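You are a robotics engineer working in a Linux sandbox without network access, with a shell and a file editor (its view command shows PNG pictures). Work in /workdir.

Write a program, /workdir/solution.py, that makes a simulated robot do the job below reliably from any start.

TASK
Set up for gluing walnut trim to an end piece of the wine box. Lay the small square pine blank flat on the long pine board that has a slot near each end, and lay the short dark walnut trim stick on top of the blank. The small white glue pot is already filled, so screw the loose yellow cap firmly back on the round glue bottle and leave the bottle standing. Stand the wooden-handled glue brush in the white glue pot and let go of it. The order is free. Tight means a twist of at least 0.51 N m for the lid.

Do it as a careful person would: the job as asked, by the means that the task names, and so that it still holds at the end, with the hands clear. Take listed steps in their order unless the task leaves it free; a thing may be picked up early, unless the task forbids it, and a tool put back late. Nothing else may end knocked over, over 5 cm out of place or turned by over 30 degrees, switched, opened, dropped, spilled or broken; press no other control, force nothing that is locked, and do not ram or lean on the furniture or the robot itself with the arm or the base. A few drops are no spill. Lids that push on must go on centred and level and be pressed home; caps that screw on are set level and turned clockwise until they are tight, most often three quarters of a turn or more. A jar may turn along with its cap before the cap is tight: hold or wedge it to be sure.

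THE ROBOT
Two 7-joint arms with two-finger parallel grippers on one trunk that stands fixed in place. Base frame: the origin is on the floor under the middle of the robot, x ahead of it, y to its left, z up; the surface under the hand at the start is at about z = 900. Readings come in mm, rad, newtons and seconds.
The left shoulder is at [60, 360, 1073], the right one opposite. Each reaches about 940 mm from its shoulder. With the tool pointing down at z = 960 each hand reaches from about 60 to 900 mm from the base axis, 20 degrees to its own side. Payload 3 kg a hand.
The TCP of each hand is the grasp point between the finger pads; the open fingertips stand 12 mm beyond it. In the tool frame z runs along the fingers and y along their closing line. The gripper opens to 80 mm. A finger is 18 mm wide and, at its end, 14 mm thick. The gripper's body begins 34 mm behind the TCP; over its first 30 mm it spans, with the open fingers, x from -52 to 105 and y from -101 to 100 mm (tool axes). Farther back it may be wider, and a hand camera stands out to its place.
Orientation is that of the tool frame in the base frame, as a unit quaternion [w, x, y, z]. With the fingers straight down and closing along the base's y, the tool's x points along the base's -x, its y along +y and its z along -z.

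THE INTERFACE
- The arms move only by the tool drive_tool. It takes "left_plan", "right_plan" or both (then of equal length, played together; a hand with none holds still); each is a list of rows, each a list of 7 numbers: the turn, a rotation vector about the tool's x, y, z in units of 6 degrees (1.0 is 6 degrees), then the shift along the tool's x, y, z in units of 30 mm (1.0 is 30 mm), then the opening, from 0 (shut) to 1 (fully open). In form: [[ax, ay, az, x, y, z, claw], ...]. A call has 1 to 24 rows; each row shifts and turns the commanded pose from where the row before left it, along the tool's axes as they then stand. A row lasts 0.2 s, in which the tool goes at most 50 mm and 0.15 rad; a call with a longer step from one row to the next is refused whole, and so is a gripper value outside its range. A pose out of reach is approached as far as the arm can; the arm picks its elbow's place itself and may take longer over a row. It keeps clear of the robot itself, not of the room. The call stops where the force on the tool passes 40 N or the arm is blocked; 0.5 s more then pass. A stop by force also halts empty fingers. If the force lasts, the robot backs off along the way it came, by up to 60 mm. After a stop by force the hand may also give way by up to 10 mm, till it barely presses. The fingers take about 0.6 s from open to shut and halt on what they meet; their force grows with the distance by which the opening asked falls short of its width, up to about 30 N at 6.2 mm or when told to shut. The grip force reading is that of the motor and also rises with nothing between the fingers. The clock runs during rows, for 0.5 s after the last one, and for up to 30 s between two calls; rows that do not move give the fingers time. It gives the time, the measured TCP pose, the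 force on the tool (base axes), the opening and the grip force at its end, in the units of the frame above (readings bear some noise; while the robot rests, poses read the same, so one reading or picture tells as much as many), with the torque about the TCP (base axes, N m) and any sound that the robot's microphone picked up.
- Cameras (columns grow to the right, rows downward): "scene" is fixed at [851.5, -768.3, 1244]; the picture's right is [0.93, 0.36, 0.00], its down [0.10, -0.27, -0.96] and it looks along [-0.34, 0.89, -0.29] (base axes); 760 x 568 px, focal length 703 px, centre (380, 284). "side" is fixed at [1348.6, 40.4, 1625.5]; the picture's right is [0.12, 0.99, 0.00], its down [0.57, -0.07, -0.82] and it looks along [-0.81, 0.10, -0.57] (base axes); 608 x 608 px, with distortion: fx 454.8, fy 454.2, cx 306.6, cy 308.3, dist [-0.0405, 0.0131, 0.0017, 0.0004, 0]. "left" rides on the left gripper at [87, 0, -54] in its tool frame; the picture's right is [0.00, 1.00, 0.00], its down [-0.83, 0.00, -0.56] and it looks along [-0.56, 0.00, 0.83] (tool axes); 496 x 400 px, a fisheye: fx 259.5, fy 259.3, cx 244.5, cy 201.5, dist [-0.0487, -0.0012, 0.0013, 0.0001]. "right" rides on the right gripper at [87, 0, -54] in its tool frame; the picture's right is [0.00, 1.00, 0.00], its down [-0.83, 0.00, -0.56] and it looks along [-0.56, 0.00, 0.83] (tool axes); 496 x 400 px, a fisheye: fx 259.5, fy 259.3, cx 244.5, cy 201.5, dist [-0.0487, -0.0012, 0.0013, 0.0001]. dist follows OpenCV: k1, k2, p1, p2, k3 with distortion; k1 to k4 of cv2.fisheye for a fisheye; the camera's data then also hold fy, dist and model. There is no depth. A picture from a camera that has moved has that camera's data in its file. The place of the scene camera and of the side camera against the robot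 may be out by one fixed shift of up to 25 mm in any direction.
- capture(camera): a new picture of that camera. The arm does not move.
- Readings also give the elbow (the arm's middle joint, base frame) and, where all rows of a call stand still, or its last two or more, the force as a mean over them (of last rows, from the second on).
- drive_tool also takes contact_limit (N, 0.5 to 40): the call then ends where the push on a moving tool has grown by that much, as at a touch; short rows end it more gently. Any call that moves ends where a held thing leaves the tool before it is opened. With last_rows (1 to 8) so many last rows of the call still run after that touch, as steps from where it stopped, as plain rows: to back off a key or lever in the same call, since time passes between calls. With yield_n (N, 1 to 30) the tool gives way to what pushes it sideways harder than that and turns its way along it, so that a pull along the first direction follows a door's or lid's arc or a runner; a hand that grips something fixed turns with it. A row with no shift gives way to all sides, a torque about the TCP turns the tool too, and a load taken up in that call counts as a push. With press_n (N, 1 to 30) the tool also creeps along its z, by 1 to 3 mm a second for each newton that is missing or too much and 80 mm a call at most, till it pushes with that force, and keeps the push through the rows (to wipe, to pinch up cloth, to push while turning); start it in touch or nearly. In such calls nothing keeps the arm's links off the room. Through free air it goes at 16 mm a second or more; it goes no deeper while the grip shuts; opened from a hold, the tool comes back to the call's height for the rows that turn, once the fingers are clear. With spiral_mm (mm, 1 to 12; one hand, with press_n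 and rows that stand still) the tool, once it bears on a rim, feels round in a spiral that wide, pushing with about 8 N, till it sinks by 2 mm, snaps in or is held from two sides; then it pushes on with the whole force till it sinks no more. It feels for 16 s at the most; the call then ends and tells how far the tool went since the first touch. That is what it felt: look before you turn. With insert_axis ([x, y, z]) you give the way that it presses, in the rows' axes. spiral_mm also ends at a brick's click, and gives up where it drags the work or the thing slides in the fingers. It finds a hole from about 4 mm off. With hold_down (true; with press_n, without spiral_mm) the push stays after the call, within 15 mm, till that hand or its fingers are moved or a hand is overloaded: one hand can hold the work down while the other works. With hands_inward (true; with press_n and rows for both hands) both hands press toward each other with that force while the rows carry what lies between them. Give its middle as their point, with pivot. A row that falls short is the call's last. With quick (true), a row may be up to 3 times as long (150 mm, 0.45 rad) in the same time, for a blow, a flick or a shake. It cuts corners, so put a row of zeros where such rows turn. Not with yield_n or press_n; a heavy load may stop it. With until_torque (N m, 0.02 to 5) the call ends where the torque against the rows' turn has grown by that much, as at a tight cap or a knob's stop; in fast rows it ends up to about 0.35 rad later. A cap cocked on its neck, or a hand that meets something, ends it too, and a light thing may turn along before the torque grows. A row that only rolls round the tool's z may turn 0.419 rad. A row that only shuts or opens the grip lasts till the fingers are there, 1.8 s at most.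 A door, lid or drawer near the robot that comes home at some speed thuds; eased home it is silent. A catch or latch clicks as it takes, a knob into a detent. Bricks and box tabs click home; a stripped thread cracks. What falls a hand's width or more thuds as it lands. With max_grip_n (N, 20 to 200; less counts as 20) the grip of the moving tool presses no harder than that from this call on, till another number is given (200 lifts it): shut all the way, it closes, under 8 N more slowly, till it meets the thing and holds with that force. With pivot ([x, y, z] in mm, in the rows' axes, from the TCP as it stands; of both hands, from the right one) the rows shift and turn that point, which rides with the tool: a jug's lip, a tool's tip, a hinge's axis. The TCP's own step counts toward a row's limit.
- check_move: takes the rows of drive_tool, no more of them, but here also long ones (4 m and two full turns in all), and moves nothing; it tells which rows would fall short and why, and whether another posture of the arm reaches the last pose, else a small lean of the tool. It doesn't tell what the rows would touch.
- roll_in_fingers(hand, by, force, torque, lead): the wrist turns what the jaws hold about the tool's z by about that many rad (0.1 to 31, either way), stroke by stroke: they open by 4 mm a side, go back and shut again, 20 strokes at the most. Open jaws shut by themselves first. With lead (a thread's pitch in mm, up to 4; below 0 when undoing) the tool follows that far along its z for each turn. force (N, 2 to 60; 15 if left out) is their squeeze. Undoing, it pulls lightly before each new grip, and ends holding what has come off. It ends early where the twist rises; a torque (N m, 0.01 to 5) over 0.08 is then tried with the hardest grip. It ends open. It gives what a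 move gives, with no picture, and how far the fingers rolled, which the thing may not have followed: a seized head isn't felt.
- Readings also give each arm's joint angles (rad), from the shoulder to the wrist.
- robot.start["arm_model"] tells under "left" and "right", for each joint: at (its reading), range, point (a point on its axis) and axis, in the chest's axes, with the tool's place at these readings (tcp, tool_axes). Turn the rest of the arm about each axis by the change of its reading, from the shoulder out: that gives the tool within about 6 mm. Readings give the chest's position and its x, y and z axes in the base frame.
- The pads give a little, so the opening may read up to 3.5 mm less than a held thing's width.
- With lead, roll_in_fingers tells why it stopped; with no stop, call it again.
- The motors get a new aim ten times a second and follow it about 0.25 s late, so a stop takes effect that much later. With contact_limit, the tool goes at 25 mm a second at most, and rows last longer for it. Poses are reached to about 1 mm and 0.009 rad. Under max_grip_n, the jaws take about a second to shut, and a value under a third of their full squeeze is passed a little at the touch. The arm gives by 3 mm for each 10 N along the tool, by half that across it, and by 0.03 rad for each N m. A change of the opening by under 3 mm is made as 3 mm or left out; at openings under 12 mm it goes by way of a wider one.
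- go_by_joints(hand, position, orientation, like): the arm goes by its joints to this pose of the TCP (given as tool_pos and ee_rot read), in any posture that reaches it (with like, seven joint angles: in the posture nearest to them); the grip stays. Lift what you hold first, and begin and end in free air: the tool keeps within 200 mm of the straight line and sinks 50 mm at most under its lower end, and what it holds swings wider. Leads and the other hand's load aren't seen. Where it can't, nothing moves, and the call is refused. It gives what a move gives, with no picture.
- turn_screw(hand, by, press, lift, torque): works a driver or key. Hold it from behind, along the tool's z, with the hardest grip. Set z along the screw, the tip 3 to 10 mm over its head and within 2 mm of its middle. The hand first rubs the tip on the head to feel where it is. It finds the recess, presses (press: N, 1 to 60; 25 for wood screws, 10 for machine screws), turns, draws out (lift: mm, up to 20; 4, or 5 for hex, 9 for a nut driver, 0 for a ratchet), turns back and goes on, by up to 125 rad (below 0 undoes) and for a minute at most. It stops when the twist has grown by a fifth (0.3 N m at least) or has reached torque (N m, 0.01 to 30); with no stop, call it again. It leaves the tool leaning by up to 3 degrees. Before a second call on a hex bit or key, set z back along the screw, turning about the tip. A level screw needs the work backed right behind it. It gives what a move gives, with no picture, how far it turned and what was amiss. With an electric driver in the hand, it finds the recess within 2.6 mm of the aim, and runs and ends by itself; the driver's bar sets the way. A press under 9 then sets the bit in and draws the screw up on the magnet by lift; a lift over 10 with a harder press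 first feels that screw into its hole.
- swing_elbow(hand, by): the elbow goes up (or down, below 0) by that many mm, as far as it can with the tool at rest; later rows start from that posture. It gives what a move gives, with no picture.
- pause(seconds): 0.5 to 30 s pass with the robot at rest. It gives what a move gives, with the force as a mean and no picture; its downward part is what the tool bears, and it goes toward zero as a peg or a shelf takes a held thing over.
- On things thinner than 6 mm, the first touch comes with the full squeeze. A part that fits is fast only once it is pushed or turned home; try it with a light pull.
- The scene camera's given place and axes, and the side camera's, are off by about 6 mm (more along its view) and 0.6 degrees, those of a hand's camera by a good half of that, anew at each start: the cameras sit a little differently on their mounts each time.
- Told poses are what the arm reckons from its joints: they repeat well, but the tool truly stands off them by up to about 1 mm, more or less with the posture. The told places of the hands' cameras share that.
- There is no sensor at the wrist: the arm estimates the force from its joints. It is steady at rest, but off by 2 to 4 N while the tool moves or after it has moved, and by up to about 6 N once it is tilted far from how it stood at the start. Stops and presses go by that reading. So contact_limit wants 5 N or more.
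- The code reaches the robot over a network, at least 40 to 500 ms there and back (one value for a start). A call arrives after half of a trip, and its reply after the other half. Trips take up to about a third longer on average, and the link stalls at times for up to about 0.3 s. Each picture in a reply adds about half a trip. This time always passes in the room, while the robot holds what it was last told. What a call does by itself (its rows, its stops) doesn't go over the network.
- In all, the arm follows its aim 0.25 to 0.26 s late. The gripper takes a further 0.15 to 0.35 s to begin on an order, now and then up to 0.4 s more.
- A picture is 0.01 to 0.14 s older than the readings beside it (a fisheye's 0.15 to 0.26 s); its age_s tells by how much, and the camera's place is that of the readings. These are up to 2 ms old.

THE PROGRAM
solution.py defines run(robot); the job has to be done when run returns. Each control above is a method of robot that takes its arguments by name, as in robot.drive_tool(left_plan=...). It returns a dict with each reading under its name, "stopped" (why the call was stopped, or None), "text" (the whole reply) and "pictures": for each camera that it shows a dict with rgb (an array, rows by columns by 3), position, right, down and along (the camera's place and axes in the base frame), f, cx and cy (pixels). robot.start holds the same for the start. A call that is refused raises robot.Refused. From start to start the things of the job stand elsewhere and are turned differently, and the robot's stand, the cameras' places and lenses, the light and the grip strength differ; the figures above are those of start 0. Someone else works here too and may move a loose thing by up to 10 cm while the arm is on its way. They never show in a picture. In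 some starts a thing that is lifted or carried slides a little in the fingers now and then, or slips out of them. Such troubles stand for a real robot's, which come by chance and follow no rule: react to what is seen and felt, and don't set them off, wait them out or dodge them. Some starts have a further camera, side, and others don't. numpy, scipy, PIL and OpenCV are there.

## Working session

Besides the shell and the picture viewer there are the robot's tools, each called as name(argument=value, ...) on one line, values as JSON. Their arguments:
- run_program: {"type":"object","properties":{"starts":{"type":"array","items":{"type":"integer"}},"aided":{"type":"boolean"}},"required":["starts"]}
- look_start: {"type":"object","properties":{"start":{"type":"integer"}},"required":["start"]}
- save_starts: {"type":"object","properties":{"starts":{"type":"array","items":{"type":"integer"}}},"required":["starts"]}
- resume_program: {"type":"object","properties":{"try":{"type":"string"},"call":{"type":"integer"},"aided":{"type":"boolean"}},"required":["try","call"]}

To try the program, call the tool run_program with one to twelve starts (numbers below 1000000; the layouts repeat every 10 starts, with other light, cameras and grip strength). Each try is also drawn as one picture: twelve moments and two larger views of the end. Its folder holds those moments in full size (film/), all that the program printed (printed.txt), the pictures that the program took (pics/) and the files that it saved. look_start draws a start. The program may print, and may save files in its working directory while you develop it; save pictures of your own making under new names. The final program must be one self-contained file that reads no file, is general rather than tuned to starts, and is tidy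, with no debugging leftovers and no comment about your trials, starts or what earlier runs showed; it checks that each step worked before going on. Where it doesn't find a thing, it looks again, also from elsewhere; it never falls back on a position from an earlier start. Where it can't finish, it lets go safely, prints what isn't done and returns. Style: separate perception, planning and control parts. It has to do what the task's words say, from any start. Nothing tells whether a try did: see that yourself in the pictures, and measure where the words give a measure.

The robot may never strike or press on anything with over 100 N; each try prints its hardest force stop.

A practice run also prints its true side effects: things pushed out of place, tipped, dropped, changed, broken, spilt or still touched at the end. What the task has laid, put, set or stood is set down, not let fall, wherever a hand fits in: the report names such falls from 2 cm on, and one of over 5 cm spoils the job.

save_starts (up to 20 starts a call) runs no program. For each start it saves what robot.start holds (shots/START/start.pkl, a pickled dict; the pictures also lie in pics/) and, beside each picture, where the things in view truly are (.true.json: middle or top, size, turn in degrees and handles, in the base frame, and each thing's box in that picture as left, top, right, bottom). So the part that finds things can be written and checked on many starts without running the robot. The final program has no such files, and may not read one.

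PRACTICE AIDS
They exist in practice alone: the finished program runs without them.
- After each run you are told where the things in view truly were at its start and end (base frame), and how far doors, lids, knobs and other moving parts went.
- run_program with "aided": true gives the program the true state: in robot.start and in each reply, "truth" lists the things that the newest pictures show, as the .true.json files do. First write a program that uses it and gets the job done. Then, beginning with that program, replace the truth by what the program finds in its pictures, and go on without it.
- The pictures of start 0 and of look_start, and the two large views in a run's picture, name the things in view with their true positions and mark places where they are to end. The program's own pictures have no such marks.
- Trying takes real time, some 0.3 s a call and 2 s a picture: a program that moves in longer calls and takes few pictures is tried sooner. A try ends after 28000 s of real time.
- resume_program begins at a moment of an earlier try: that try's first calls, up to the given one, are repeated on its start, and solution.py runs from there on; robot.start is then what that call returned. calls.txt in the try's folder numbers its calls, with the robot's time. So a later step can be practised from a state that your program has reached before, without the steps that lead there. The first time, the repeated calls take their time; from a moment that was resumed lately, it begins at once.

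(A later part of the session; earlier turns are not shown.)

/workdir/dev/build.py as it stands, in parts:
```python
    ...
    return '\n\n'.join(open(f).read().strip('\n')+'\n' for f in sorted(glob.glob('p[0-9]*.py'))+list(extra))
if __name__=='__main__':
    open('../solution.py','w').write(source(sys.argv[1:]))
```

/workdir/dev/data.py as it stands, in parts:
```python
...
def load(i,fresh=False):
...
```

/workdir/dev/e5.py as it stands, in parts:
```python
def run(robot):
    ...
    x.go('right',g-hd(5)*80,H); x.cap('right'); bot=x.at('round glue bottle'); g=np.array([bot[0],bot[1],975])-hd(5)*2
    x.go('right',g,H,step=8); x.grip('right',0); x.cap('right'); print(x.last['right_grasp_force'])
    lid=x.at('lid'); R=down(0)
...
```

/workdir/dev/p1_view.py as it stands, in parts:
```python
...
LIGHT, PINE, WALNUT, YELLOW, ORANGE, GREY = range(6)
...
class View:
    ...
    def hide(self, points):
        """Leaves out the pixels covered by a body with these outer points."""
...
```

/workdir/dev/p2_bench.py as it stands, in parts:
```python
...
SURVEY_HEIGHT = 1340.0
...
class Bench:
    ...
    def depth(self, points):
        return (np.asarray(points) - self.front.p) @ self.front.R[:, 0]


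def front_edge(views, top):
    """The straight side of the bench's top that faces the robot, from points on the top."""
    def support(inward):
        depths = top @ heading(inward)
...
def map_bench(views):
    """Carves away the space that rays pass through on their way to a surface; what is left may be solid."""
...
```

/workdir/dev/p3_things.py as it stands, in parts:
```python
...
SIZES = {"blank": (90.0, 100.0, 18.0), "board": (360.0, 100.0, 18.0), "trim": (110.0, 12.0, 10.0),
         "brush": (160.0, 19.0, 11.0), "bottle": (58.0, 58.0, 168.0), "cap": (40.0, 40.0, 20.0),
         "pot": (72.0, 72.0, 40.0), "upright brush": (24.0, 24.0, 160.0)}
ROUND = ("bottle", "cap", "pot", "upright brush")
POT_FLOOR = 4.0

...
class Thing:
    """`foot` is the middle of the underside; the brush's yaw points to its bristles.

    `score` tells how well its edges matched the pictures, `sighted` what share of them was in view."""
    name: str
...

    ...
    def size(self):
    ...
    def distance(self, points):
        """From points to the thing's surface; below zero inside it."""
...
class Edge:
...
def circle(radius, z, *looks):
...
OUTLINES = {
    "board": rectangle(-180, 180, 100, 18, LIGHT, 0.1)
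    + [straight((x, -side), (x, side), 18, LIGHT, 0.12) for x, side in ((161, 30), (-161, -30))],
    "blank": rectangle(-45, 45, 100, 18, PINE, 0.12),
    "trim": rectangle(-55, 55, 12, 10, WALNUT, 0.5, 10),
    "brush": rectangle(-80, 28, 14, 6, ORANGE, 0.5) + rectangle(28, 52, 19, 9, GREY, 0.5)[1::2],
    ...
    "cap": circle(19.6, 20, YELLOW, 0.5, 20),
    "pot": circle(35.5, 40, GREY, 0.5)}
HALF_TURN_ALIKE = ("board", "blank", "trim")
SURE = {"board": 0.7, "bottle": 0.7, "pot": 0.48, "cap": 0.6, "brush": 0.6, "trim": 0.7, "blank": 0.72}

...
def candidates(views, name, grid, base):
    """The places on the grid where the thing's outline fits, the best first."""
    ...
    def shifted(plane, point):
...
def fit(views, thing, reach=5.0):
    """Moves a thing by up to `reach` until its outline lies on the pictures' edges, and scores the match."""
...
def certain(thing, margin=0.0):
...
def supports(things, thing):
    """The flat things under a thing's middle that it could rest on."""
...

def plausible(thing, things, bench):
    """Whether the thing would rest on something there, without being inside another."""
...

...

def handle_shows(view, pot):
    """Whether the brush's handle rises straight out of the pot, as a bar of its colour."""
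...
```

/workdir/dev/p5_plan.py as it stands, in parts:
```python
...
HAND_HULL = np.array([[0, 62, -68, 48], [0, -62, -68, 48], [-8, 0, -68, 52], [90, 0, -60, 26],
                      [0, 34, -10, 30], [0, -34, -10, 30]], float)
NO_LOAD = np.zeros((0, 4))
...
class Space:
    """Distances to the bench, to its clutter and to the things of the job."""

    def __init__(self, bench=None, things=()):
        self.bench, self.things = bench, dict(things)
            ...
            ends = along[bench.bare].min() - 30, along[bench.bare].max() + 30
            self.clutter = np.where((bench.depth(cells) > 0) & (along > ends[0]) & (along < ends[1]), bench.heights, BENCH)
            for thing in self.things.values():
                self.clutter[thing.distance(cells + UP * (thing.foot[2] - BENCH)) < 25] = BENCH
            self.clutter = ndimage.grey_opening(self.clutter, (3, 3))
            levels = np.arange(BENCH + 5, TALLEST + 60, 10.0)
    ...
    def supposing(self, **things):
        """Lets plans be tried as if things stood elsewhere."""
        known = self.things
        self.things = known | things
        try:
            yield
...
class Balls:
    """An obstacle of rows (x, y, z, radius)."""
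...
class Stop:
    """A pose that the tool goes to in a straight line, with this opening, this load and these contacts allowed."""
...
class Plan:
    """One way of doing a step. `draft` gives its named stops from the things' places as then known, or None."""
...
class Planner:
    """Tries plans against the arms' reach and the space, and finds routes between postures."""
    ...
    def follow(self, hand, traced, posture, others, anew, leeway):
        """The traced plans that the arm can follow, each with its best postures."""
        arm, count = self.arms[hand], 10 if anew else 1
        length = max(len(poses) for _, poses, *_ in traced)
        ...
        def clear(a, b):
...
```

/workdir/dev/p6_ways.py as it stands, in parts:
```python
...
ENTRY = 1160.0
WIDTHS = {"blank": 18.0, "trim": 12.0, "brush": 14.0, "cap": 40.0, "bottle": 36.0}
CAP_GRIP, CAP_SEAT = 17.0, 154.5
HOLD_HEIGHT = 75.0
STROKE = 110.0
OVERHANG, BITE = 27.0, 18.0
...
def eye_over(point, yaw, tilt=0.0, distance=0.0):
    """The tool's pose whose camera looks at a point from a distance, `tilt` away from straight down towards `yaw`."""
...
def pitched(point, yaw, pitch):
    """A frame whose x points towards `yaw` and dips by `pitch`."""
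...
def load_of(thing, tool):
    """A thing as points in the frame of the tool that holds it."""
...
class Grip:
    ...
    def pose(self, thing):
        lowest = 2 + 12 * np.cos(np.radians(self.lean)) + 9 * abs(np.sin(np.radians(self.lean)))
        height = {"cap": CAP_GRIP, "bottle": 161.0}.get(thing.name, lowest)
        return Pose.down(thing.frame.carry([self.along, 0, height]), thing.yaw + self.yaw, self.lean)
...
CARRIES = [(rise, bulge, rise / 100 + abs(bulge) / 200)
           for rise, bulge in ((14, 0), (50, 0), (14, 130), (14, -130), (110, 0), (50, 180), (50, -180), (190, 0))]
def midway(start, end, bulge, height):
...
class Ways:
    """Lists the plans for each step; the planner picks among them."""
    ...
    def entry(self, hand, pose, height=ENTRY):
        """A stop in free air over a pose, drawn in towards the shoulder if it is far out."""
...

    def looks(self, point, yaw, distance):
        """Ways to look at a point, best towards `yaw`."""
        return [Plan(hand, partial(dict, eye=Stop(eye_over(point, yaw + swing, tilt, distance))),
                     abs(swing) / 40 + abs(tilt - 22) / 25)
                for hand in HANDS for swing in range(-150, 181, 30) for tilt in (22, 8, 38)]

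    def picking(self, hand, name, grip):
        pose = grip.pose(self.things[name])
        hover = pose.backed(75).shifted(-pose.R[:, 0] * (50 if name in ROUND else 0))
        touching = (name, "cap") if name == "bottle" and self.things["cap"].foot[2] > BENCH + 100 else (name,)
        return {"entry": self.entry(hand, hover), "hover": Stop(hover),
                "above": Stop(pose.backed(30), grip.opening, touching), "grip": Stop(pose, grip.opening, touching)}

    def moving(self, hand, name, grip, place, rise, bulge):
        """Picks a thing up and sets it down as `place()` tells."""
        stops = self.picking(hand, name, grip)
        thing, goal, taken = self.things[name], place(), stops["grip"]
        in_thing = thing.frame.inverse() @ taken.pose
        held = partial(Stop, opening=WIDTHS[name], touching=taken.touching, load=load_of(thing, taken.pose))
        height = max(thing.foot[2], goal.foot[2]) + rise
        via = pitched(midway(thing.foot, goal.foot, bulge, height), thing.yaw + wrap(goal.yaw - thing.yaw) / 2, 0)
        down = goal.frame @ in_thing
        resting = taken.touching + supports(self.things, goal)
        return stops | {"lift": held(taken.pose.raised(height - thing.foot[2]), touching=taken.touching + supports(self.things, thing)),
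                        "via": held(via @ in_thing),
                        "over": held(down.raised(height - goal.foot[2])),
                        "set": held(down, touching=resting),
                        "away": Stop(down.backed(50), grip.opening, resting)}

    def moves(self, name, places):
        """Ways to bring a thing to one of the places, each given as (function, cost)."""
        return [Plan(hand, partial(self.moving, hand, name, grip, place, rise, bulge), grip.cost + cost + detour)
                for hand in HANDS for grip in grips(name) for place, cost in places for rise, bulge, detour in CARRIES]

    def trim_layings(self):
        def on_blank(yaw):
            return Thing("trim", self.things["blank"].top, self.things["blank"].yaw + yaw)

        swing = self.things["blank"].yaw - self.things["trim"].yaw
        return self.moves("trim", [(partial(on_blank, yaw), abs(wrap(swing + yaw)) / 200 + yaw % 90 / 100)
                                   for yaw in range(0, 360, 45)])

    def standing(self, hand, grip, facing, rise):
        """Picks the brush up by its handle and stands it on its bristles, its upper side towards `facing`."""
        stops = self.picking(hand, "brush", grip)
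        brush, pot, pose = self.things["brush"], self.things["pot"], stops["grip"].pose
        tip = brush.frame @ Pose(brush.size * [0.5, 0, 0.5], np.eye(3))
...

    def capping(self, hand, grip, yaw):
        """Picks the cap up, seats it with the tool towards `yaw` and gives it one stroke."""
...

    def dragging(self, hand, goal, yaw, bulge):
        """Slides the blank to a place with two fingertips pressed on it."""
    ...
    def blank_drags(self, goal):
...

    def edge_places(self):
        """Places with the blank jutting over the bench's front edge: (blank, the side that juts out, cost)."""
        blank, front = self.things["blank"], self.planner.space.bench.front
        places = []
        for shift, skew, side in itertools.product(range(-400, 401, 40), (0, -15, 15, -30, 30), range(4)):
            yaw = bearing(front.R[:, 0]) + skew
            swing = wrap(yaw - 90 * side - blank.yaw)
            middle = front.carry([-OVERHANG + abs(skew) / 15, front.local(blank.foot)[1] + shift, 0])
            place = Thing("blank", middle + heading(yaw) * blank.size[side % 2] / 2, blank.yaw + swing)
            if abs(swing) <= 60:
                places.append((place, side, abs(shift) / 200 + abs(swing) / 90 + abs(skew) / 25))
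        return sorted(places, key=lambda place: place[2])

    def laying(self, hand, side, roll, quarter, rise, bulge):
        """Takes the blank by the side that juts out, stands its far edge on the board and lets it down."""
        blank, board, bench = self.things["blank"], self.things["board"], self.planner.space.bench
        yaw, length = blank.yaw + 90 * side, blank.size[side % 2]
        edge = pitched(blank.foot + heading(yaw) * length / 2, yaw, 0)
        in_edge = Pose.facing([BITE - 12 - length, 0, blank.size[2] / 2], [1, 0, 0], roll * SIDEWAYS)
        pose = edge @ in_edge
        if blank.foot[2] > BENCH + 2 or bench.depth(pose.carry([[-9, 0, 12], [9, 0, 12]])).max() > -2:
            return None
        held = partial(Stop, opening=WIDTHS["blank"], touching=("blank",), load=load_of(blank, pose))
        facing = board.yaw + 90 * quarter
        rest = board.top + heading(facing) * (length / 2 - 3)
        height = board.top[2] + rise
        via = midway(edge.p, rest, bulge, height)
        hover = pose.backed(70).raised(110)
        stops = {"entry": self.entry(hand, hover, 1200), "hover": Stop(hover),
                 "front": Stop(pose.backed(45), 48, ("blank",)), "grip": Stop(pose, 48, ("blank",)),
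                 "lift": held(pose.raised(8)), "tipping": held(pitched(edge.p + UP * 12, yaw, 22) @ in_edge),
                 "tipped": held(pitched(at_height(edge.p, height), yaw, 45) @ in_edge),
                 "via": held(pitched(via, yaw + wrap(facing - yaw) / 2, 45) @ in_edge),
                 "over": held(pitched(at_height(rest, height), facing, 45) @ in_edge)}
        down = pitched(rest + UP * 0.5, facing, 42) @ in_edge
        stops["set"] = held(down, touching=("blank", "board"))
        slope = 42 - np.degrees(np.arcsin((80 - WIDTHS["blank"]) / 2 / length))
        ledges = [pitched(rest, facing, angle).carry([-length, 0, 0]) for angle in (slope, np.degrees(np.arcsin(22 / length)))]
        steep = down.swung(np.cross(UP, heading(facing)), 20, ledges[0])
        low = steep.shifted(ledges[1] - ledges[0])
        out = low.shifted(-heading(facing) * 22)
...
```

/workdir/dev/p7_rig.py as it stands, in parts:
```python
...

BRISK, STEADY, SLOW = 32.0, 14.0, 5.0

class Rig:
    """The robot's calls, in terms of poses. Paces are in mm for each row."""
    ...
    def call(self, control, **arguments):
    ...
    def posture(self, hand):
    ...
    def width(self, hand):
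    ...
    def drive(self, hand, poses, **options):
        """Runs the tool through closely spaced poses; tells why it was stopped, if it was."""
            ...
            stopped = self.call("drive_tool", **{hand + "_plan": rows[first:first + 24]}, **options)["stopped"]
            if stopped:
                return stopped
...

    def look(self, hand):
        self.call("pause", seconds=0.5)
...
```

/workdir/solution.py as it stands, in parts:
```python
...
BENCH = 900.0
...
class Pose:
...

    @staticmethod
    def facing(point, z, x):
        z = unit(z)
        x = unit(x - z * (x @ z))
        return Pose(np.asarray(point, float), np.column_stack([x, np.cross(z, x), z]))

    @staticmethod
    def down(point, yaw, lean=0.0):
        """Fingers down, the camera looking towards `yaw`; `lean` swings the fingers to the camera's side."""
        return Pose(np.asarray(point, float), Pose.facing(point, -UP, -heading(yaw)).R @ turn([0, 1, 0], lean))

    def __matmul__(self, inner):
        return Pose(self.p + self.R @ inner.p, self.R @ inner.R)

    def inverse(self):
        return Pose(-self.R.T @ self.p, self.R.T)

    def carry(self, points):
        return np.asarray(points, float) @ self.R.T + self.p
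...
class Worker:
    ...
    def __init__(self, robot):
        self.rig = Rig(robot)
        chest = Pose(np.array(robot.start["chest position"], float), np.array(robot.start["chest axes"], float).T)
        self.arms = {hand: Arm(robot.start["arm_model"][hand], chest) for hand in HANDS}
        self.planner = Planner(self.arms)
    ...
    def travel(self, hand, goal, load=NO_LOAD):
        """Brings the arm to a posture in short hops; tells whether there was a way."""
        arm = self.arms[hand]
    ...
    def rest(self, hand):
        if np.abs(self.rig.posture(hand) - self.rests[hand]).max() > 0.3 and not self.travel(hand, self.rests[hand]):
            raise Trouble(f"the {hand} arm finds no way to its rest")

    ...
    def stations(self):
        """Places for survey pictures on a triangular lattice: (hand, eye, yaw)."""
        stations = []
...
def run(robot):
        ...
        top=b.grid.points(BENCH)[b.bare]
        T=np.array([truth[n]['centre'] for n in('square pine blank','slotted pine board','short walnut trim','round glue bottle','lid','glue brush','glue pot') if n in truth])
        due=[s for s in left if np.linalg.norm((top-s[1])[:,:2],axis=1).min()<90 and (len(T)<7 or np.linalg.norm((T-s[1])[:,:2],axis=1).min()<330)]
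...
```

```bash
cd /workdir/dev; cat > ed.py <<'E'
def sub(f,a,b,n=1):
    f='/workdir/dev/'+f; s=open(f).read(); assert s.count(a)==n,(f,a,s.count(a)); open(f,'w').write(s.replace(a,b))
def between(f,a,b,new):
    f='/workdir/dev/'+f; s=open(f).read(); i=s.index(a); j=s.index(b,i) if b else len(s); open(f,'w').write(s[:i]+new+s[j:])
E
python3 - <<'E'
from ed import *
f='p3_things.py'
sub(f,'''"pot": (72.0, 72.0, 40.0), "upright brush": (24.0, 24.0, 160.0)}
ROUND = ("bottle", "cap", "pot", "upright brush")''','''"pot": (72.0, 72.0, 40.0), "capped bottle": (58.0, 58.0, 172.0), "upright brush": (24.0, 24.0, 160.0)}
ROUND = ("bottle", "cap", "pot", "capped bottle", "upright brush")''')
sub(f,'''    "pot": circle(35.5, 40, GREY, 0.5)}''','''    "capped bottle": circle(19.6, 172, YELLOW, 0.4, 20),
    "pot": circle(35.5, 40, GREY, 0.5)}''')
sub(f,'''SURE = {"board": 0.7, "bottle": 0.7, "pot": 0.48, "cap": 0.6, "brush": 0.6, "trim": 0.7, "blank": 0.72}''',
'''SURE = {"board": 0.7, "bottle": 0.7, "pot": 0.48, "cap": 0.6, "brush": 0.6, "trim": 0.7, "blank": 0.72, "capped bottle": 0.5}''')
between(f,'def plausible','def handle_shows','''def plausible(thing, others, bench):
    """Whether the thing would rest on something there, without being inside another."""
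    level = max([BENCH] + [others[name].top[2] for name in supports(others, thing)])
    beside = [each for each in others.values() if each.top[2] > level + 2 and each.foot[2] < thing.top[2] - 2]
    return (abs(level - thing.foot[2]) < 2 and bench.depth(thing.foot) > 0
            and all(each.distance(at_height(thing.foot, each.foot[2] + 5)) > thing.size[:2].min() / 2 - 8 for each in beside))


def search(views, name, grid, others, bench):
    """The best match for a thing anywhere on the grid, on the bench or on the flat things among the others."""
    flat = [others[each] for each in ("board", "blank") if each in others and name in WIDTHS]
    found = [Thing(name, np.zeros(3))]
    for base in {BENCH} | {each.top[2] for each in flat}:
        guesses = (guess for guess in candidates(views, name, grid, base) if plausible(guess, others, bench))
        found += [fit(views, guess) for guess in itertools.islice(guesses, 6)]
    return max(found, key=lambda thing: thing.score * (thing.sighted > 0.65))


''')
sub(f,'POT_FLOOR = 4.0','''WIDTHS = {"blank": 18.0, "trim": 12.0, "brush": 14.0, "cap": 40.0, "bottle": 36.0, "capped bottle": 40.0}
POT_FLOOR = 4.0''')
f='p5_plan.py'
sub(f,'''(bench.depth(cells) > 0) & (along > ends[0]) & (along < ends[1]), bench.heights, BENCH)''','''(bench.depth(cells) > 25) & (along > ends[0]) & (along < ends[1]), bench.heights, BENCH)''')
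sub(f,'''            self.clutter = ndimage.grey_opening(self.clutter, (3, 3))''','''            self.clutter = ndimage.grey_opening(self.clutter * (self.clutter > BENCH + 6), (3, 3))''')
sub(f,'10 if anew else 1','14 if anew else 1')
sub(f,'''        self.things = known | things
''','''        self.things = {name: thing for name, thing in (known | things).items() if thing is not None}
''')
sub(f,'as if things stood elsewhere.','as if things stood elsewhere, or were gone.')
f='p6_ways.py'
sub(f,'''WIDTHS = {"blank": 18.0, "trim": 12.0, "brush": 14.0, "cap": 40.0, "bottle": 36.0}
''','')
sub(f,'''HOLD_HEIGHT = 75.0
''','')
sub(f,'{"cap": CAP_GRIP, "bottle": 161.0}','{"cap": CAP_GRIP, "bottle": 161.0, "capped bottle": 166.0}')
between(f,'    def picking(','    def trim_layings','''    def picking(self, hand, name, grip):
        pose = grip.pose(self.things[name])
        hover = pose.backed(75).shifted(-pose.R[:, 0] * (45 if name in ROUND else 0))
        return {"entry": self.entry(hand, hover), "hover": Stop(hover),
                "above": Stop(pose.backed(30), grip.opening, (name,)), "grip": Stop(pose, grip.opening, (name,))}

    def moving(self, hand, name, grip, place, rise, bulge):
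        """Picks a thing up and sets it down as `place()` tells."""
        stops = self.picking(hand, name, grip)
        thing, goal, pose = self.things[name], place(), stops["grip"].pose
        in_thing = thing.frame.inverse() @ pose
        held = partial(Stop, opening=WIDTHS[thing.name], touching=(name,), load=load_of(thing, pose))
        height = max(thing.foot[2], goal.foot[2]) + rise
        via = pitched(midway(thing.foot, goal.foot, bulge, height), thing.yaw + wrap(goal.yaw - thing.yaw) / 2, 0)
        down = goal.frame @ in_thing
        resting = (name, *supports(self.things, goal))
        return stops | {"lift": held(pose.raised(height - thing.foot[2]), touching=(name, *supports(self.things, thing))),
                        "via": held(via @ in_thing),
                        "over": held(down.raised(height - goal.foot[2])),
                        "set": held(down, touching=resting),
                        "away": Stop(down.backed(50), grip.opening, resting)}

    def moves(self, name, places):
        """Ways to bring a thing to one of the places, each given as (function, cost)."""
        upright = 3 if name == "bottle" else 1
        return [Plan(hand, partial(self.moving, hand, name, grip, place, rise, bulge), grip.cost + cost + detour * upright)
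                for hand in HANDS for grip in grips(name) for place, cost in places for rise, bulge, detour in CARRIES]

    def spare_places(self, name, count=7):
        """Roomy places on the bench for a thing that has to be moved first, those that both arms reach first."""
        space, thing = self.planner.space, self.things[name]
        spots = space.bench.grid.points(BENCH + 8)[::6, ::6].reshape(-1, 3)
        with space.supposing(**{name: None}):
            room = np.minimum(space.room(spots[:, None], 0), space.bench.depth(spots) + 20) - thing.size[0] / 2
            from_bottle = self.things["bottle"].distance(spots) if "bottle" in self.things else np.inf
        reach = np.array([np.linalg.norm((spots - arm.shoulder)[:, :2], axis=1) for arm in self.planner.arms.values()])
        costs = (np.maximum(reach.max(0) - 620, 0) / 100 + np.maximum(400 - reach.min(0), 0) / 100
                 + np.maximum(90 - room, 0) / 40 + np.maximum(170 - from_bottle, 0) / 40
                 + np.linalg.norm(spots - thing.foot, axis=1) / 400)
        costs[(room < 25) | (space.bench.depth(spots) < 55)] = np.inf
        for _ in range(count):
            if np.isfinite(costs.min()):
                spot = spots[costs.argmin()]
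                costs[np.linalg.norm(spots - spot, axis=1) < 90] = np.inf
                yield replace(thing, foot=at_height(spot, BENCH))

''')
between(f,'    def standing(','    def capping(','''    def standing(self, hand, grip, facing, rise, bulge):
        """Picks the brush up by its handle and stands it on its bristles, its upper side towards `facing`."""
        stops = self.picking(hand, "brush", grip)
        brush, pot, pose = self.things["brush"], self.things["pot"], stops["grip"].pose
        tip = brush.frame @ Pose(brush.size * [0.5, 0, 0.5], np.eye(3))
        in_tip = tip.inverse() @ pose
        held = partial(Stop, opening=WIDTHS["brush"], touching=("brush",), load=load_of(brush, pose))
        near = pot.top + UP * 18 + heading(facing) * 70
        start, swing = tip.p + UP * rise, wrap(facing - brush.yaw)
        via = midway(start, near, bulge, max(start[2], near[2] - 15))
        down = pitched(pot.foot + UP * POT_FLOOR, facing, 90) @ in_tip
        return stops | {"lift": held(pose.raised(rise), touching=("brush", *supports(self.things, brush))),
                        "turning": held(pitched((start + via) / 2, brush.yaw + swing / 2, 15) @ in_tip),
                        "turned": held(pitched(via, facing, 45) @ in_tip),
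                        "tipped": held(pitched((via + near) / 2, facing, 80) @ in_tip),
                        "near": held(pitched(near, facing, 90) @ in_tip),
                        "over": held(down.raised(near[2] - pot.foot[2] - POT_FLOOR)),
                        "set": held(down, touching=("brush", "pot")),
                        "away": Stop(down.backed(60), 44, ("brush",))}

    def brush_standings(self):
        outward = {hand: bearing(self.things["pot"].foot - self.planner.arms[hand].shoulder) for hand in HANDS}
        return [Plan(hand, partial(self.standing, hand, grip, facing, rise + 10, bulge),
                     grip.cost + detour + abs(wrap(facing - self.things["brush"].yaw)) / 300)
                for hand in HANDS for grip in BRUSH_GRIPS for facing in range(0, 360, 20) for rise, bulge, detour in CARRIES
                if abs(wrap(facing - outward[hand])) > 50]

    def holding(self, hand, yaw, height):
        """Takes the bottle round its body from the side, the camera uppermost."""
        pose = Pose.facing(self.things["bottle"].foot + UP * height, heading(yaw), UP).backed(3)
        hover = pose.backed(60).raised(190 - height)
        return {"entry": self.entry(hand, hover.backed(20), 1200), "hover": Stop(hover),
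                "front": Stop(pose.backed(45), 80, ("bottle",)), "grip": Stop(pose, 80, ("bottle",))}

    def bottle_holdings(self):
        return [Plan(hand, partial(self.holding, hand, yaw, height), (height - 78) / 20)
                for hand in HANDS for yaw in range(0, 360, 15) for height in (78, 87)]

''')
between(f,'    def capping(','    def dragging(','''    def seating(self, yaw, load=NO_LOAD):
        """Seats the cap with the tool towards `yaw` and gives it one stroke."""
        seat = Pose.down(self.things["bottle"].foot + UP * (CAP_SEAT + CAP_GRIP), yaw)
        close = partial(Stop, opening=WIDTHS["cap"], touching=("cap", "bottle", "holder"))
        return {"near": Stop(seat.raised(52).shifted(-seat.R[:, 0] * 50), WIDTHS["cap"], ("cap",), load),
                "over": close(seat.raised(24)), "seat": close(seat), "wound": close(seat.swung(UP, -STROKE))}

    def cap_seatings(self, hand):
        return [Plan(hand, partial(self.seating, yaw)) for yaw in range(0, 360, 45)]

    def capping(self, hand, grip, yaw):
        stops = self.picking(hand, "cap", grip)
        cap, pose = self.things["cap"], stops["grip"].pose
        seating = self.seating(yaw, load_of(cap, pose))
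        lifted = replace(seating["near"], pose=Pose(at_height(pose.p, seating["near"].pose.p[2]), pose.R))
        return stops | {"lift": replace(lifted, touching=("cap", *supports(self.things, cap)))} | seating

    def cappings(self, hand):
        return [Plan(hand, partial(self.capping, hand, grip, grip.yaw + swing), abs(swing) / 150)
                for grip in grips("cap", (0,)) for swing in range(-135, 136, 45)]

''')
between(f,'    def edge_places(',None,'''    def edge_places(self):
        """Places with the blank jutting over the bench's front edge: (blank, the side that juts out, cost)."""
        blank, front = self.things["blank"], self.planner.space.bench.front
        for shift, skew, side in itertools.product(range(-400, 401, 40), (0, -15, 15, -30, 30), range(4)):
            yaw = bearing(front.R[:, 0]) + skew
            swing = wrap(yaw - 90 * side - blank.yaw)
            middle = front.carry([-OVERHANG + abs(skew) / 15, front.local(blank.foot)[1] + shift, 0])
            place = Thing("blank", middle + heading(yaw) * blank.size[side % 2] / 2, blank.yaw + swing)
            if abs(swing) <= 55:
                yield place, side, abs(shift) / 200 + abs(swing) / 90 + abs(skew) / 25

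    def taking(self, hand, blank, side, roll):
        """Takes the blank by its faces on the side that juts out."""
        inward = heading(blank.yaw + 90 * side)
        middle = (blank.foot + blank.top) / 2
        pose = Pose.facing(middle + inward * (BITE - 12 - blank.size[side % 2] / 2), inward, roll * np.cross(UP, inward))
        if blank.foot[2] > BENCH + 2 or self.planner.space.bench.depth(pose.carry([[-9, 0, 12], [9, 0, 12]])).max() > -2:
            return None
        hover = pose.backed(70).raised(110)
        return {"entry": self.entry(hand, hover, 1200), "hover": Stop(hover),
                "front": Stop(pose.backed(45), 48, ("blank",)), "grip": Stop(pose, 48, ("blank",)),
                "lift": Stop(pose.raised(8), WIDTHS["blank"], ("blank",), load_of(blank, pose))}

    def edge_takings(self):
        return [Plan(hand, partial(self.taking, hand, place, side, roll), cost)
                for place, side, cost in self.edge_places() for hand in HANDS for roll in (1, -1)]

    def laying(self, hand, side, roll, quarter, rise, bulge):
        """Takes the blank, stands its far edge on the board and lets it down on the lower finger."""
        blank, board = self.things["blank"], self.things["board"]
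        stops = self.taking(hand, blank, side, roll)
        if stops is None:
            return None
        yaw, length = blank.yaw + 90 * side, blank.size[side % 2]
        edge = pitched(blank.foot + heading(yaw) * length / 2, yaw, 0)
        in_edge = edge.inverse() @ stops["grip"].pose
        facing = board.yaw + 90 * quarter
        rest = board.top + heading(facing) * (length / 2 - 3)
        height = board.top[2] + rise
        carried = {"tipping": (edge.p + UP * 12, yaw, 22), "tipped": (at_height(edge.p, height), yaw, 45),
                   "via": (midway(edge.p, rest, bulge, height), yaw + wrap(facing - yaw) / 2, 45),
                   "over": (at_height(rest, height), facing, 45)}
        stops |= {name: replace(stops["lift"], pose=pitched(*each) @ in_edge) for name, each in carried.items()}
        down = pitched(rest + UP * 0.5, facing, 42) @ in_edge
        stops["set"] = replace(stops["lift"], pose=down, touching=("blank", "board"))
        slopes = 42 - np.degrees(np.arcsin((80 - WIDTHS["blank"]) / 2 / length)), np.degrees(np.arcsin(22 / length))
        ledge, low_ledge = (pitched(rest, facing, slope).carry([-length, 0, 0]) for slope in slopes)
        steep = down.swung(np.cross(UP, heading(facing)), 20, ledge)
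        low = steep.shifted(low_ledge - ledge)
        out = low.shifted(-heading(facing) * 22)
        opened = {"steep": steep, "low": low, "out": out, "away": out.backed(50)}
        return stops | {name: Stop(each, 80, ("blank", "board")) for name, each in opened.items()}

    def blank_layings(self, hands=HANDS, sides=range(4), rolls=(1, -1)):
        blank, board = self.things["blank"], self.things["board"]
        swings = {(side, quarter): abs(wrap(board.yaw + 90 * (quarter - side) - blank.yaw)) for side in sides for quarter in range(4)}
        return [Plan(hand, partial(self.laying, hand, side, roll, quarter, rise, bulge), 1.5 * detour + swing / 200)
                for hand in hands for (side, quarter), swing in swings.items() if swing < 140
                for roll in rolls for rise, bulge, detour in CARRIES]
''')
f='p7_rig.py'
sub(f,'BRISK, STEADY, SLOW = 32.0, 14.0, 5.0','BRISK, CAREFUL, STEADY, SLOW = 32.0, 22.0, 14.0, 5.0')
sub(f,'''    def look(self, hand):''','''    def press(self, hand, force, rows=6, **options):
        """Creeps along the fingers until they push with this force."""
        return self.drive(hand, [self.pose(hand)] * rows, press_n=force, **options)

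    def borne(self, hand):
        """The upward force on the tool at rest."""
        return self.call("pause", seconds=0.6)[hand + "_mean force"][2]

    def twist(self, hand, count=6):
        """The torque about the vertical on the tool at rest."""
        return float(np.mean([self.call("pause", seconds=0.5)[hand + "_moment"][2] for _ in range(count)]))

    def touch_down(self, hand, pose):
        """Lowers what the hand holds in small steps, from just over a pose, until it bears on something."""
        self.move(hand, pose.raised(5), SLOW, 0.8)
        free = self.borne(hand)
        for height in np.arange(3.5, -7, -1.0):
            self.drive(hand, [pose.raised(height)])
            if self.borne(hand) - free > 3:
                return True
        return False

    def look(self, hand):''')
E
cat > p8_worker.py <<'E'
# ---------------------------------------------------------------- the job: moving about and keeping track of things

THINGS = ("board", "bottle", "pot", "cap", "brush", "trim", "blank")


class Mover:
    """Moves the arms along checked ways."""

    def __init__(self, robot):
        self.rig = Rig(robot)
        chest = Pose(np.array(robot.start["chest position"], float), np.array(robot.start["chest axes"], float).T)
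        self.arms = {hand: Arm(robot.start["arm_model"][hand], chest) for hand in HANDS}
        self.planner = Planner(self.arms)
        self.ways = Ways(self.planner)
        self.rests = {hand: self.rest_posture(hand) for hand in HANDS}
        self.held = {}
        self.trails = {hand: [] for hand in HANDS}

    @property
    def space(self):
        return self.planner.space

    @property
    def things(self):
        return self.space.things

    def rest_posture(self, hand):
        arm = self.arms[hand]
        outward = 50 * np.sign(arm.shoulder[1])
        pose = Pose.down(at_height(arm.shoulder + 380 * heading(outward), 1330), outward)
        return arm.solve(pose.p[None], pose.R[None], arm.at[None], 40)[0][0]

    def body(self, hand):
        return self.planner.body(hand, self.rig.posture(hand))

    def feasible(self, plans, bodies=None, anew=True):
        """The plans that work, with the other arm at rest unless it holds something or its body is given."""
        usual = {hand: self.body(hand)[:-len(HAND_HULL)] if hand in self.held else
                 self.planner.body(hand, self.rests[hand]) if anew else self.body(hand) for hand in HANDS}
        return self.planner.feasible(plans, {hand: self.rig.posture(hand) for hand in HANDS}, usual | (bodies or {}), anew)

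    def best(self, plans, **options):
        return next(self.feasible(plans, **options), None)

    def travel(self, hand, goal):
        """Brings the arm to a posture in short hops; tells whether there was a way."""
        arm = self.arms[hand]
        for _ in range(4):
            start = self.rig.posture(hand)
            route = self.planner.route(hand, start, goal, Stop(None, self.rig.width(hand)), self.body(other(hand)))
            if route is None:
                return False
            hops = []
            for a, b in zip([start] + route, route):
                count = int((np.abs(b - a) / [0.7, 0.6, 0.7, 0.7, 1.0, 0.9, 2.0]).max()) + 1
                hops += list(np.linspace(a, b, count + 1)[1:])
            for done, hop in enumerate(hops, 1):
                self.rig.swing(hand, arm.pose(hop), hop)
                if done < len(hops) and np.abs(self.rig.posture(hand) - hop).max() > 0.3:
                    break
            else:
                return True
        return False

    def rest(self, hand):
        if np.abs(self.rig.posture(hand) - self.rests[hand]).max() > 0.3 and not self.travel(hand, self.rests[hand]):
            raise Trouble(f"the {hand} arm finds no way to its rest")

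    def onward(self, plan, after):
        """The rest of a plan from where the arm is and with the things where they are now known to be; None if it fails."""
        stops = plan.draft()
        if stops is None:
            return None
        remaining = dict(itertools.dropwhile(lambda item: item[0] != after, stops.items()))
        remaining[after] = replace(stops[after], pose=self.rig.pose(plan.hand))
        return self.best([Plan(plan.hand, remaining.copy)], anew=False) and replace(plan, stops=stops)

    def begin(self, plans):
        """Brings a hand to the first stop of the first plan that it finds a way to and can go on with."""
        for plan in itertools.islice(plans, 8):
            if other(plan.hand) not in self.held:
                self.rest(other(plan.hand))
            first = next(iter(plan.stops))
            if self.travel(plan.hand, plan.postures[first]) and self.onward(plan, first):
                return plan
        return None

    def go(self, plan, *names, pace=BRISK, within=4.0):
        for name in names:
            self.trails[plan.hand].append(self.rig.pose(plan.hand))
            self.rig.move(plan.hand, plan[name], pace, within)

    def grip(self, hand, name, width):
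        reached = self.rig.jaws(hand, 0)
        if not width - 6 < reached < width + 3:
            self.rig.jaws(hand, min(80, max(reached, width) + 12))
            raise Trouble(f"the fingers closed to {reached:.0f} mm on the {name}")
        self.held[hand], self.trails[hand] = name, []

    def release(self, hand, opening):
        self.rig.jaws(hand, min(opening, self.rig.width(hand) + 7))
        self.held.pop(hand, None)
        self.rig.jaws(hand, opening)

    def withdraw(self, hand):
        """Backs the hand out and lifts it into free air."""
        pose, opening = self.rig.pose(hand), self.rig.width(hand)
        top = ENTRY + 40 * (1 + pose.R[2, 2])
        if pose.p[2] < top - 10:
            def exit_by(back, height):
                return {"back": Stop(pose.backed(back), opening, tuple(self.things)),
                        "up": replace(self.ways.entry(hand, pose.backed(back), height), opening=opening)}

            near = tuple(name for name, thing in self.things.items()
                         if thing.distance(pose.carry(hand_balls(opening)[:, :3])).min() < 4)
            exits = [Plan(hand, partial(self.exit_stops, hand, back, top - lower, near), abs(back - 30) / 30 + lower / 25)
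                     for back in (30, 0, 70) for lower in (0, 30, 60)]
            plan = self.best(exits, anew=False) or replace(exits[0], stops=exits[0].draft())
            self.go(plan, "back", pace=STEADY)
            self.go(plan, "up", within=15)
        self.rig.jaws(hand, 80)

    def exit_stops(self, hand, back, height, touching):
        pose = self.rig.pose(hand)
        stop = partial(Stop, opening=self.rig.width(hand), touching=touching)
        return {"here": stop(pose), "back": stop(pose.backed(back)), "up": stop(self.ways.entry(hand, pose.backed(back), height).pose)}


class Watcher(Mover):
    """Finds the things and keeps track of where they are."""

    def stations(self, shift):
        """Places for survey pictures on a triangular lattice: (hand, eye, yaw)."""
        stations = []
        for row, column in itertools.product(range(-1, 5), range(-6, 7)):
            eye = np.array([50 + 170.0 * row + shift, 200.0 * column + 100 * (row % 2) + shift, SURVEY_HEIGHT])
            hand = "left" if eye[1] >= 0 else "right"
            outward = (eye - self.arms[hand].shoulder)[:2]
            if 260 < np.linalg.norm(outward) < 770 and (row > 0 or abs(eye[1]) > 500):
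                yaw = bearing(outward) + (180 if np.linalg.norm(outward) > 600 else 90 * (column % 3 - 1))
                stations.append((hand, eye, yaw))
        return stations

    def visit(self, stations):
        views = []
        for hand in HANDS:
            left = [station[1:] for station in stations if station[0] == hand]
            while left:
                eye, yaw = left.pop(int(np.argmin([np.linalg.norm(eye - self.rig.pose(hand).p) for eye, _ in left])))
                if self.begin(self.feasible(self.ways.surveys(hand, eye, yaw))):
                    views.append(self.rig.look(hand))
        return views

    @staticmethod
    def overlooks(bench, eye):
        top = bench.grid.points(BENCH)[bench.bare]
        return bench.depth(eye) > -120 and np.linalg.norm((top - eye)[:, :2], axis=1).min() < 220

    def survey(self):
        """Maps the bench outwards from where the hands start, and finds the things on it."""
        starts = [self.rig.pose(hand) for hand in HANDS]
        for hand, pose in zip(HANDS, starts):
            self.rig.move(hand, Pose(at_height(pose.p, 1300), pose.R), within=15)
        stations, views = self.stations(0), []
        due = [n for n, (_, eye, _) in enumerate(stations) if min(np.linalg.norm((eye - pose.p)[:2]) for pose in starts) < 240]
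        visited = set()
        while due:
            views += self.visit([stations[n] for n in due])
            visited.update(due)
            calibrate(views, self.rig.mounts)
            bench = map_bench(views)
            due = [n for n, (_, eye, _) in enumerate(stations) if n not in visited and self.overlooks(bench, eye)]
        self.planner.space = Space(bench)
        calibrate(views + self.low_views(), self.rig.mounts)
        found = {}
        for shift in (None, 60, -60):
            views = views if shift is None else self.sweep(shift)
            for name in (name for name in THINGS if name not in found):
                thing = search(views, name, bench.whole(2.5), found, bench)
                found.update({name: thing} if certain(thing) else {})
            if len(found) == len(THINGS):
                break
        self.planner.space = Space(bench, found)

    def sweep(self, shift):
        """New survey pictures of the whole bench."""
        return self.visit([station for station in self.stations(shift) if self.overlooks(self.space.bench, station[1])])

    def low_views(self):
        """Close pictures of bare bench from opposite sides, which pin down the cameras' places."""
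        bench, views = self.space.bench, []
        inland = ndimage.distance_transform_edt(bench.bare, bench.grid.cell)
        spots = bench.grid.points(BENCH)
        for hand in HANDS:
            outward = (spots - self.arms[hand].shoulder)[..., :2]
            merit = np.minimum(inland, 120) - np.abs(np.linalg.norm(outward, axis=-1) - 560) / 2
            spot = spots[np.unravel_index(np.where(bench.bare, merit, -np.inf).argmax(), merit.shape)]
            for swing in (-90, 90):
                plan = self.begin(self.feasible(self.ways.dips(hand, spot, bearing(spot - self.arms[hand].shoulder) + swing)))
                if plan:
                    self.go(plan, "low")
                    views.append(self.rig.look(hand))
                    self.go(plan, "entry")
        return views

    def others(self, name):
        return {each: self.things[each] for each in THINGS if each in self.things and each != name}

    def locate(self, views, name, radius):
        """The best match for a thing: where it was, or else within the radius."""
        thing = fit(views, self.things[name])
        if certain(thing):
            return thing
        return search(views, thing.name, Grid.around(self.things[name].foot, radius, 2.5), self.others(name), self.space.bench)

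    def views_round(self, point, count=3):
        views = []
        first = bearing(point - self.arms[HANDS[int(point[1] < 0)]].shoulder)
        for n in range(count):
            plan = self.begin(self.feasible(self.ways.looks(point, first + 360 * (n - 1) / count)))
            views += [self.rig.look(plan.hand)] if plan else []
        return views

    def inspect(self, *names):
        """Looks round the first thing's last place, and over the whole bench for any that is not found there."""
        views, everywhere = self.views_round(self.things[names[0]].foot), None
        for name in names:
            thing = self.locate(views, name, 200)
            if not certain(thing):
                everywhere = everywhere or self.sweep(self.planner.random.uniform(-60, 60))
                thing = search(everywhere, thing.name, self.space.bench.whole(2.5), self.others(name), self.space.bench)
            if not certain(thing):
                raise Trouble(f"the {name} is not to be seen")
            self.things[name] = thing

    def watch(self, hand, exactly=None, roughly=(), load=NO_LOAD):
        """Looks once and notes what has been moved. The named things must still be where they were; one is measured."""
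        view = self.rig.look(hand)
        if len(load):
            view.hide(self.rig.pose(hand).carry(load[:, :3]))
        for name, known in self.others(self.held.get(hand)).items():
            ray, wanted = known.top - view.pose.p, name == exactly or name in roughly
            if known.name not in OUTLINES or not (wanted or np.linalg.norm(ray[:2]) < -1.2 * ray[2]):
                continue
            seen = fit([view], known)
            if name != exactly and (seen.sighted < (0.3 if wanted else 0.9) or seen.score > 0.7 * SURE[known.name]):
                continue
            seen = self.locate([view], name, 140)
            if certain(seen, 0 if name == exactly else 0.12):
                self.things[name] = seen
            elif wanted:
                raise Trouble(f"the {name} is not where it was")
            if wanted and np.linalg.norm(seen.foot - known.foot) > 12:
                raise Trouble(f"the {name} has been moved")

    def approach(self, plans, name, measure=True):
        """Brings a hand to the hover stop of a plan, checking by sight on the way that the plan still holds."""
        plan = self.begin(plans)
        if plan is None:
            raise Trouble(f"no way to the {name} was found")
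        self.watch(plan.hand)
        plan = self.renewed(plan, "entry")
        self.go(plan, "hover", within=6)
        self.watch(plan.hand, *([name] if measure else [None, (name,)]))
        return self.renewed(plan, "hover")

    def renewed(self, plan, after):
        plan = self.onward(plan, after)
        if plan is None:
            raise Trouble("the way on is blocked")
        return plan
E
cat > p9_job.py <<'E'
# ---------------------------------------------------------------- the job: its steps

ATTEMPTS = 6
TIGHT, FIRM = 0.51, 0.68


class Job(Watcher):
    def __init__(self, robot):
        super().__init__(robot)
        self.bottle_home = None
        self.twist = 0.0

    def take(self, name, plans):
        """Grips a thing from above."""
        plan = self.approach(plans, name)
        self.rig.jaws(plan.hand, plan.stops["grip"].opening)
        self.go(plan, "above", pace=STEADY, within=1.5)
        self.go(plan, "grip", pace=SLOW, within=1.0)
        self.grip(plan.hand, name, WIDTHS[self.things[name].name])
        return plan

    def transfer(self, name, plans):
        """Picks a thing up and sets it down."""
        plan = self.take(name, plans)
        self.go(plan, "lift", "via", "over", pace=CAREFUL)
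        self.watch(plan.hand, load=plan.stops["over"].load)
        plan = self.renewed(plan, "over")
        self.rig.move(plan.hand, plan["set"].raised(12), STEADY)
        self.go(plan, "set", pace=3, within=1.5)
        self.release(plan.hand, plan.stops["away"].opening)
        frame = plan["set"] @ plan["grip"].inverse() @ self.things[name].frame
        self.things[name] = replace(self.things[name], foot=frame.p, yaw=bearing(frame.R[:, 0]))
        self.go(plan, "away", pace=STEADY)
        self.withdraw(plan.hand)

    def make_room(self, find_plan, names):
        """Unless there is a plan already, moves one of the named things so that there is."""
        if find_plan():
            return
        for name in (name for name in names if name in self.things and self.things[name].name in WIDTHS):
            swings = (0, 60, -60, 120, -120) if name == "brush" else (0,)
            for place, swing in itertools.product(self.ways.spare_places(name), swings):
                place = replace(place, yaw=place.yaw + swing)
                turns = (0, 40, -40, 80, -80) if name in ROUND else (0,)
                moves = self.ways.moves(name, [(partial(replace, place, yaw=place.yaw + by), abs(by) / 100) for by in turns])
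                with self.space.supposing(**{name: place}):
                    helps = find_plan()
                if helps and self.best(moves):
                    if name == "bottle":
                        self.bottle_home = self.bottle_home or self.things[name]
                    return self.transfer(name, self.feasible(moves))
        raise Trouble("there is no room to work")

    def holdings(self, cappings):
        """The ways to hold the bottle that leave the other hand one of the `cappings`."""
        for hold in self.feasible(self.ways.bottle_holdings()):
            links, hand = np.split(self.planner.body(hold.hand, hold.postures["grip"]), [-len(HAND_HULL)])
            with self.space.supposing(holder=Balls(hand)):
                works = self.best(cappings(other(hold.hand)), bodies={hold.hand: links})
            if works:
                yield hold

    def cap_bottle(self):
        def can_seat():
            with self.space.supposing(cap=None):
                return next(self.holdings(self.ways.cap_seatings), None)

        self.make_room(can_seat, ("bottle",))
        if "cap" in self.things:
            self.make_room(lambda: next(self.holdings(self.ways.cappings), None), ("cap",))
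        hold = self.approach(self.holdings(self.ways.cappings), "bottle")
        self.go(hold, "front", pace=STEADY, within=2)
        self.go(hold, "grip", pace=SLOW, within=1.2)
        self.grip(hold.hand, "bottle", SIZES["bottle"][0])
        self.things["holder"] = Balls(self.body(hold.hand)[-len(HAND_HULL):])
        plan = self.take("cap", self.feasible(self.ways.cappings(other(hold.hand))))
        self.go(plan, "lift", "near", pace=CAREFUL)
        self.watch(plan.hand, "bottle", load=plan.stops["near"].load)
        plan = self.renewed(plan, "near")
        self.seat_cap(plan)
        self.twist = self.screw(plan)
        self.let_go()
        self.inspect("bottle")

    def seat_cap(self, plan):
        self.go(plan, "over", pace=STEADY, within=0.6)
        self.rig.move(plan.hand, plan["seat"].raised(15), SLOW, 0.6)
        for spiral in ({}, {"spiral_mm": 5}, {"spiral_mm": 8}):
            self.rig.press(plan.hand, 8, 8, **spiral)
            if self.rig.pose(plan.hand).p[2] < plan["seat"].p[2] + 7:
                self.held.pop(plan.hand)
                del self.things["cap"]
                self.things["bottle"] = replace(self.things["bottle"], name="capped bottle")
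                return
        raise Trouble("the cap does not go over the neck")

    def screw(self, plan):
        """Turns the seated cap clockwise, stroke by stroke, until it is tight; gives the twist reached."""
        hand, twist = plan.hand, 0.0
        start = Pose(at_height(self.rig.pose(hand).p, plan["seat"].p[2] - 1), plan["seat"].R)
        for _ in range(8):
            self.rig.jaws(hand, 50)
            self.rig.move(hand, start, STEADY, 1.2)
            slack = self.rig.twist(hand)
            if self.rig.jaws(hand, 0) < WIDTHS["cap"] - 4:
                raise Trouble("the cap is not on the neck")
            while (left := STROKE - start.gap(self.rig.pose(hand))[1]) > 5:
                pose, near = self.rig.pose(hand), twist > 0.25
                goal = pose.swung(UP, -min(left, 3.5 if near else 96))
                self.rig.drive(hand, pose.line_to(goal, 1, 4), press_n=8, **({} if near else {"until_torque": 0.45}))
                twist = self.rig.twist(hand) - slack
                if twist >= FIRM:
                    return twist
            if twist > TIGHT + 0.04:
                break
        return twist

    def return_bottle(self):
        home = self.bottle_home
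        places = [(partial(replace, self.things["bottle"], foot=home.foot, yaw=home.yaw + by), abs(by) / 20) for by in (0, -15, 15)]
        self.transfer("bottle", self.feasible(self.ways.moves("bottle", places)))
        self.inspect("bottle")
        if np.linalg.norm(self.things["bottle"].foot - home.foot) < 25:
            self.bottle_home = None

    def drag(self, goal):
        plan = self.approach(self.feasible(self.ways.blank_drags(goal)), "blank")
        self.rig.jaws(plan.hand, plan.stops["touch"].opening)
        self.go(plan, "above", pace=STEADY, within=1.5)
        self.rig.move(plan.hand, plan["touch"].raised(5), SLOW, 1.5)
        self.rig.press(plan.hand, 7)
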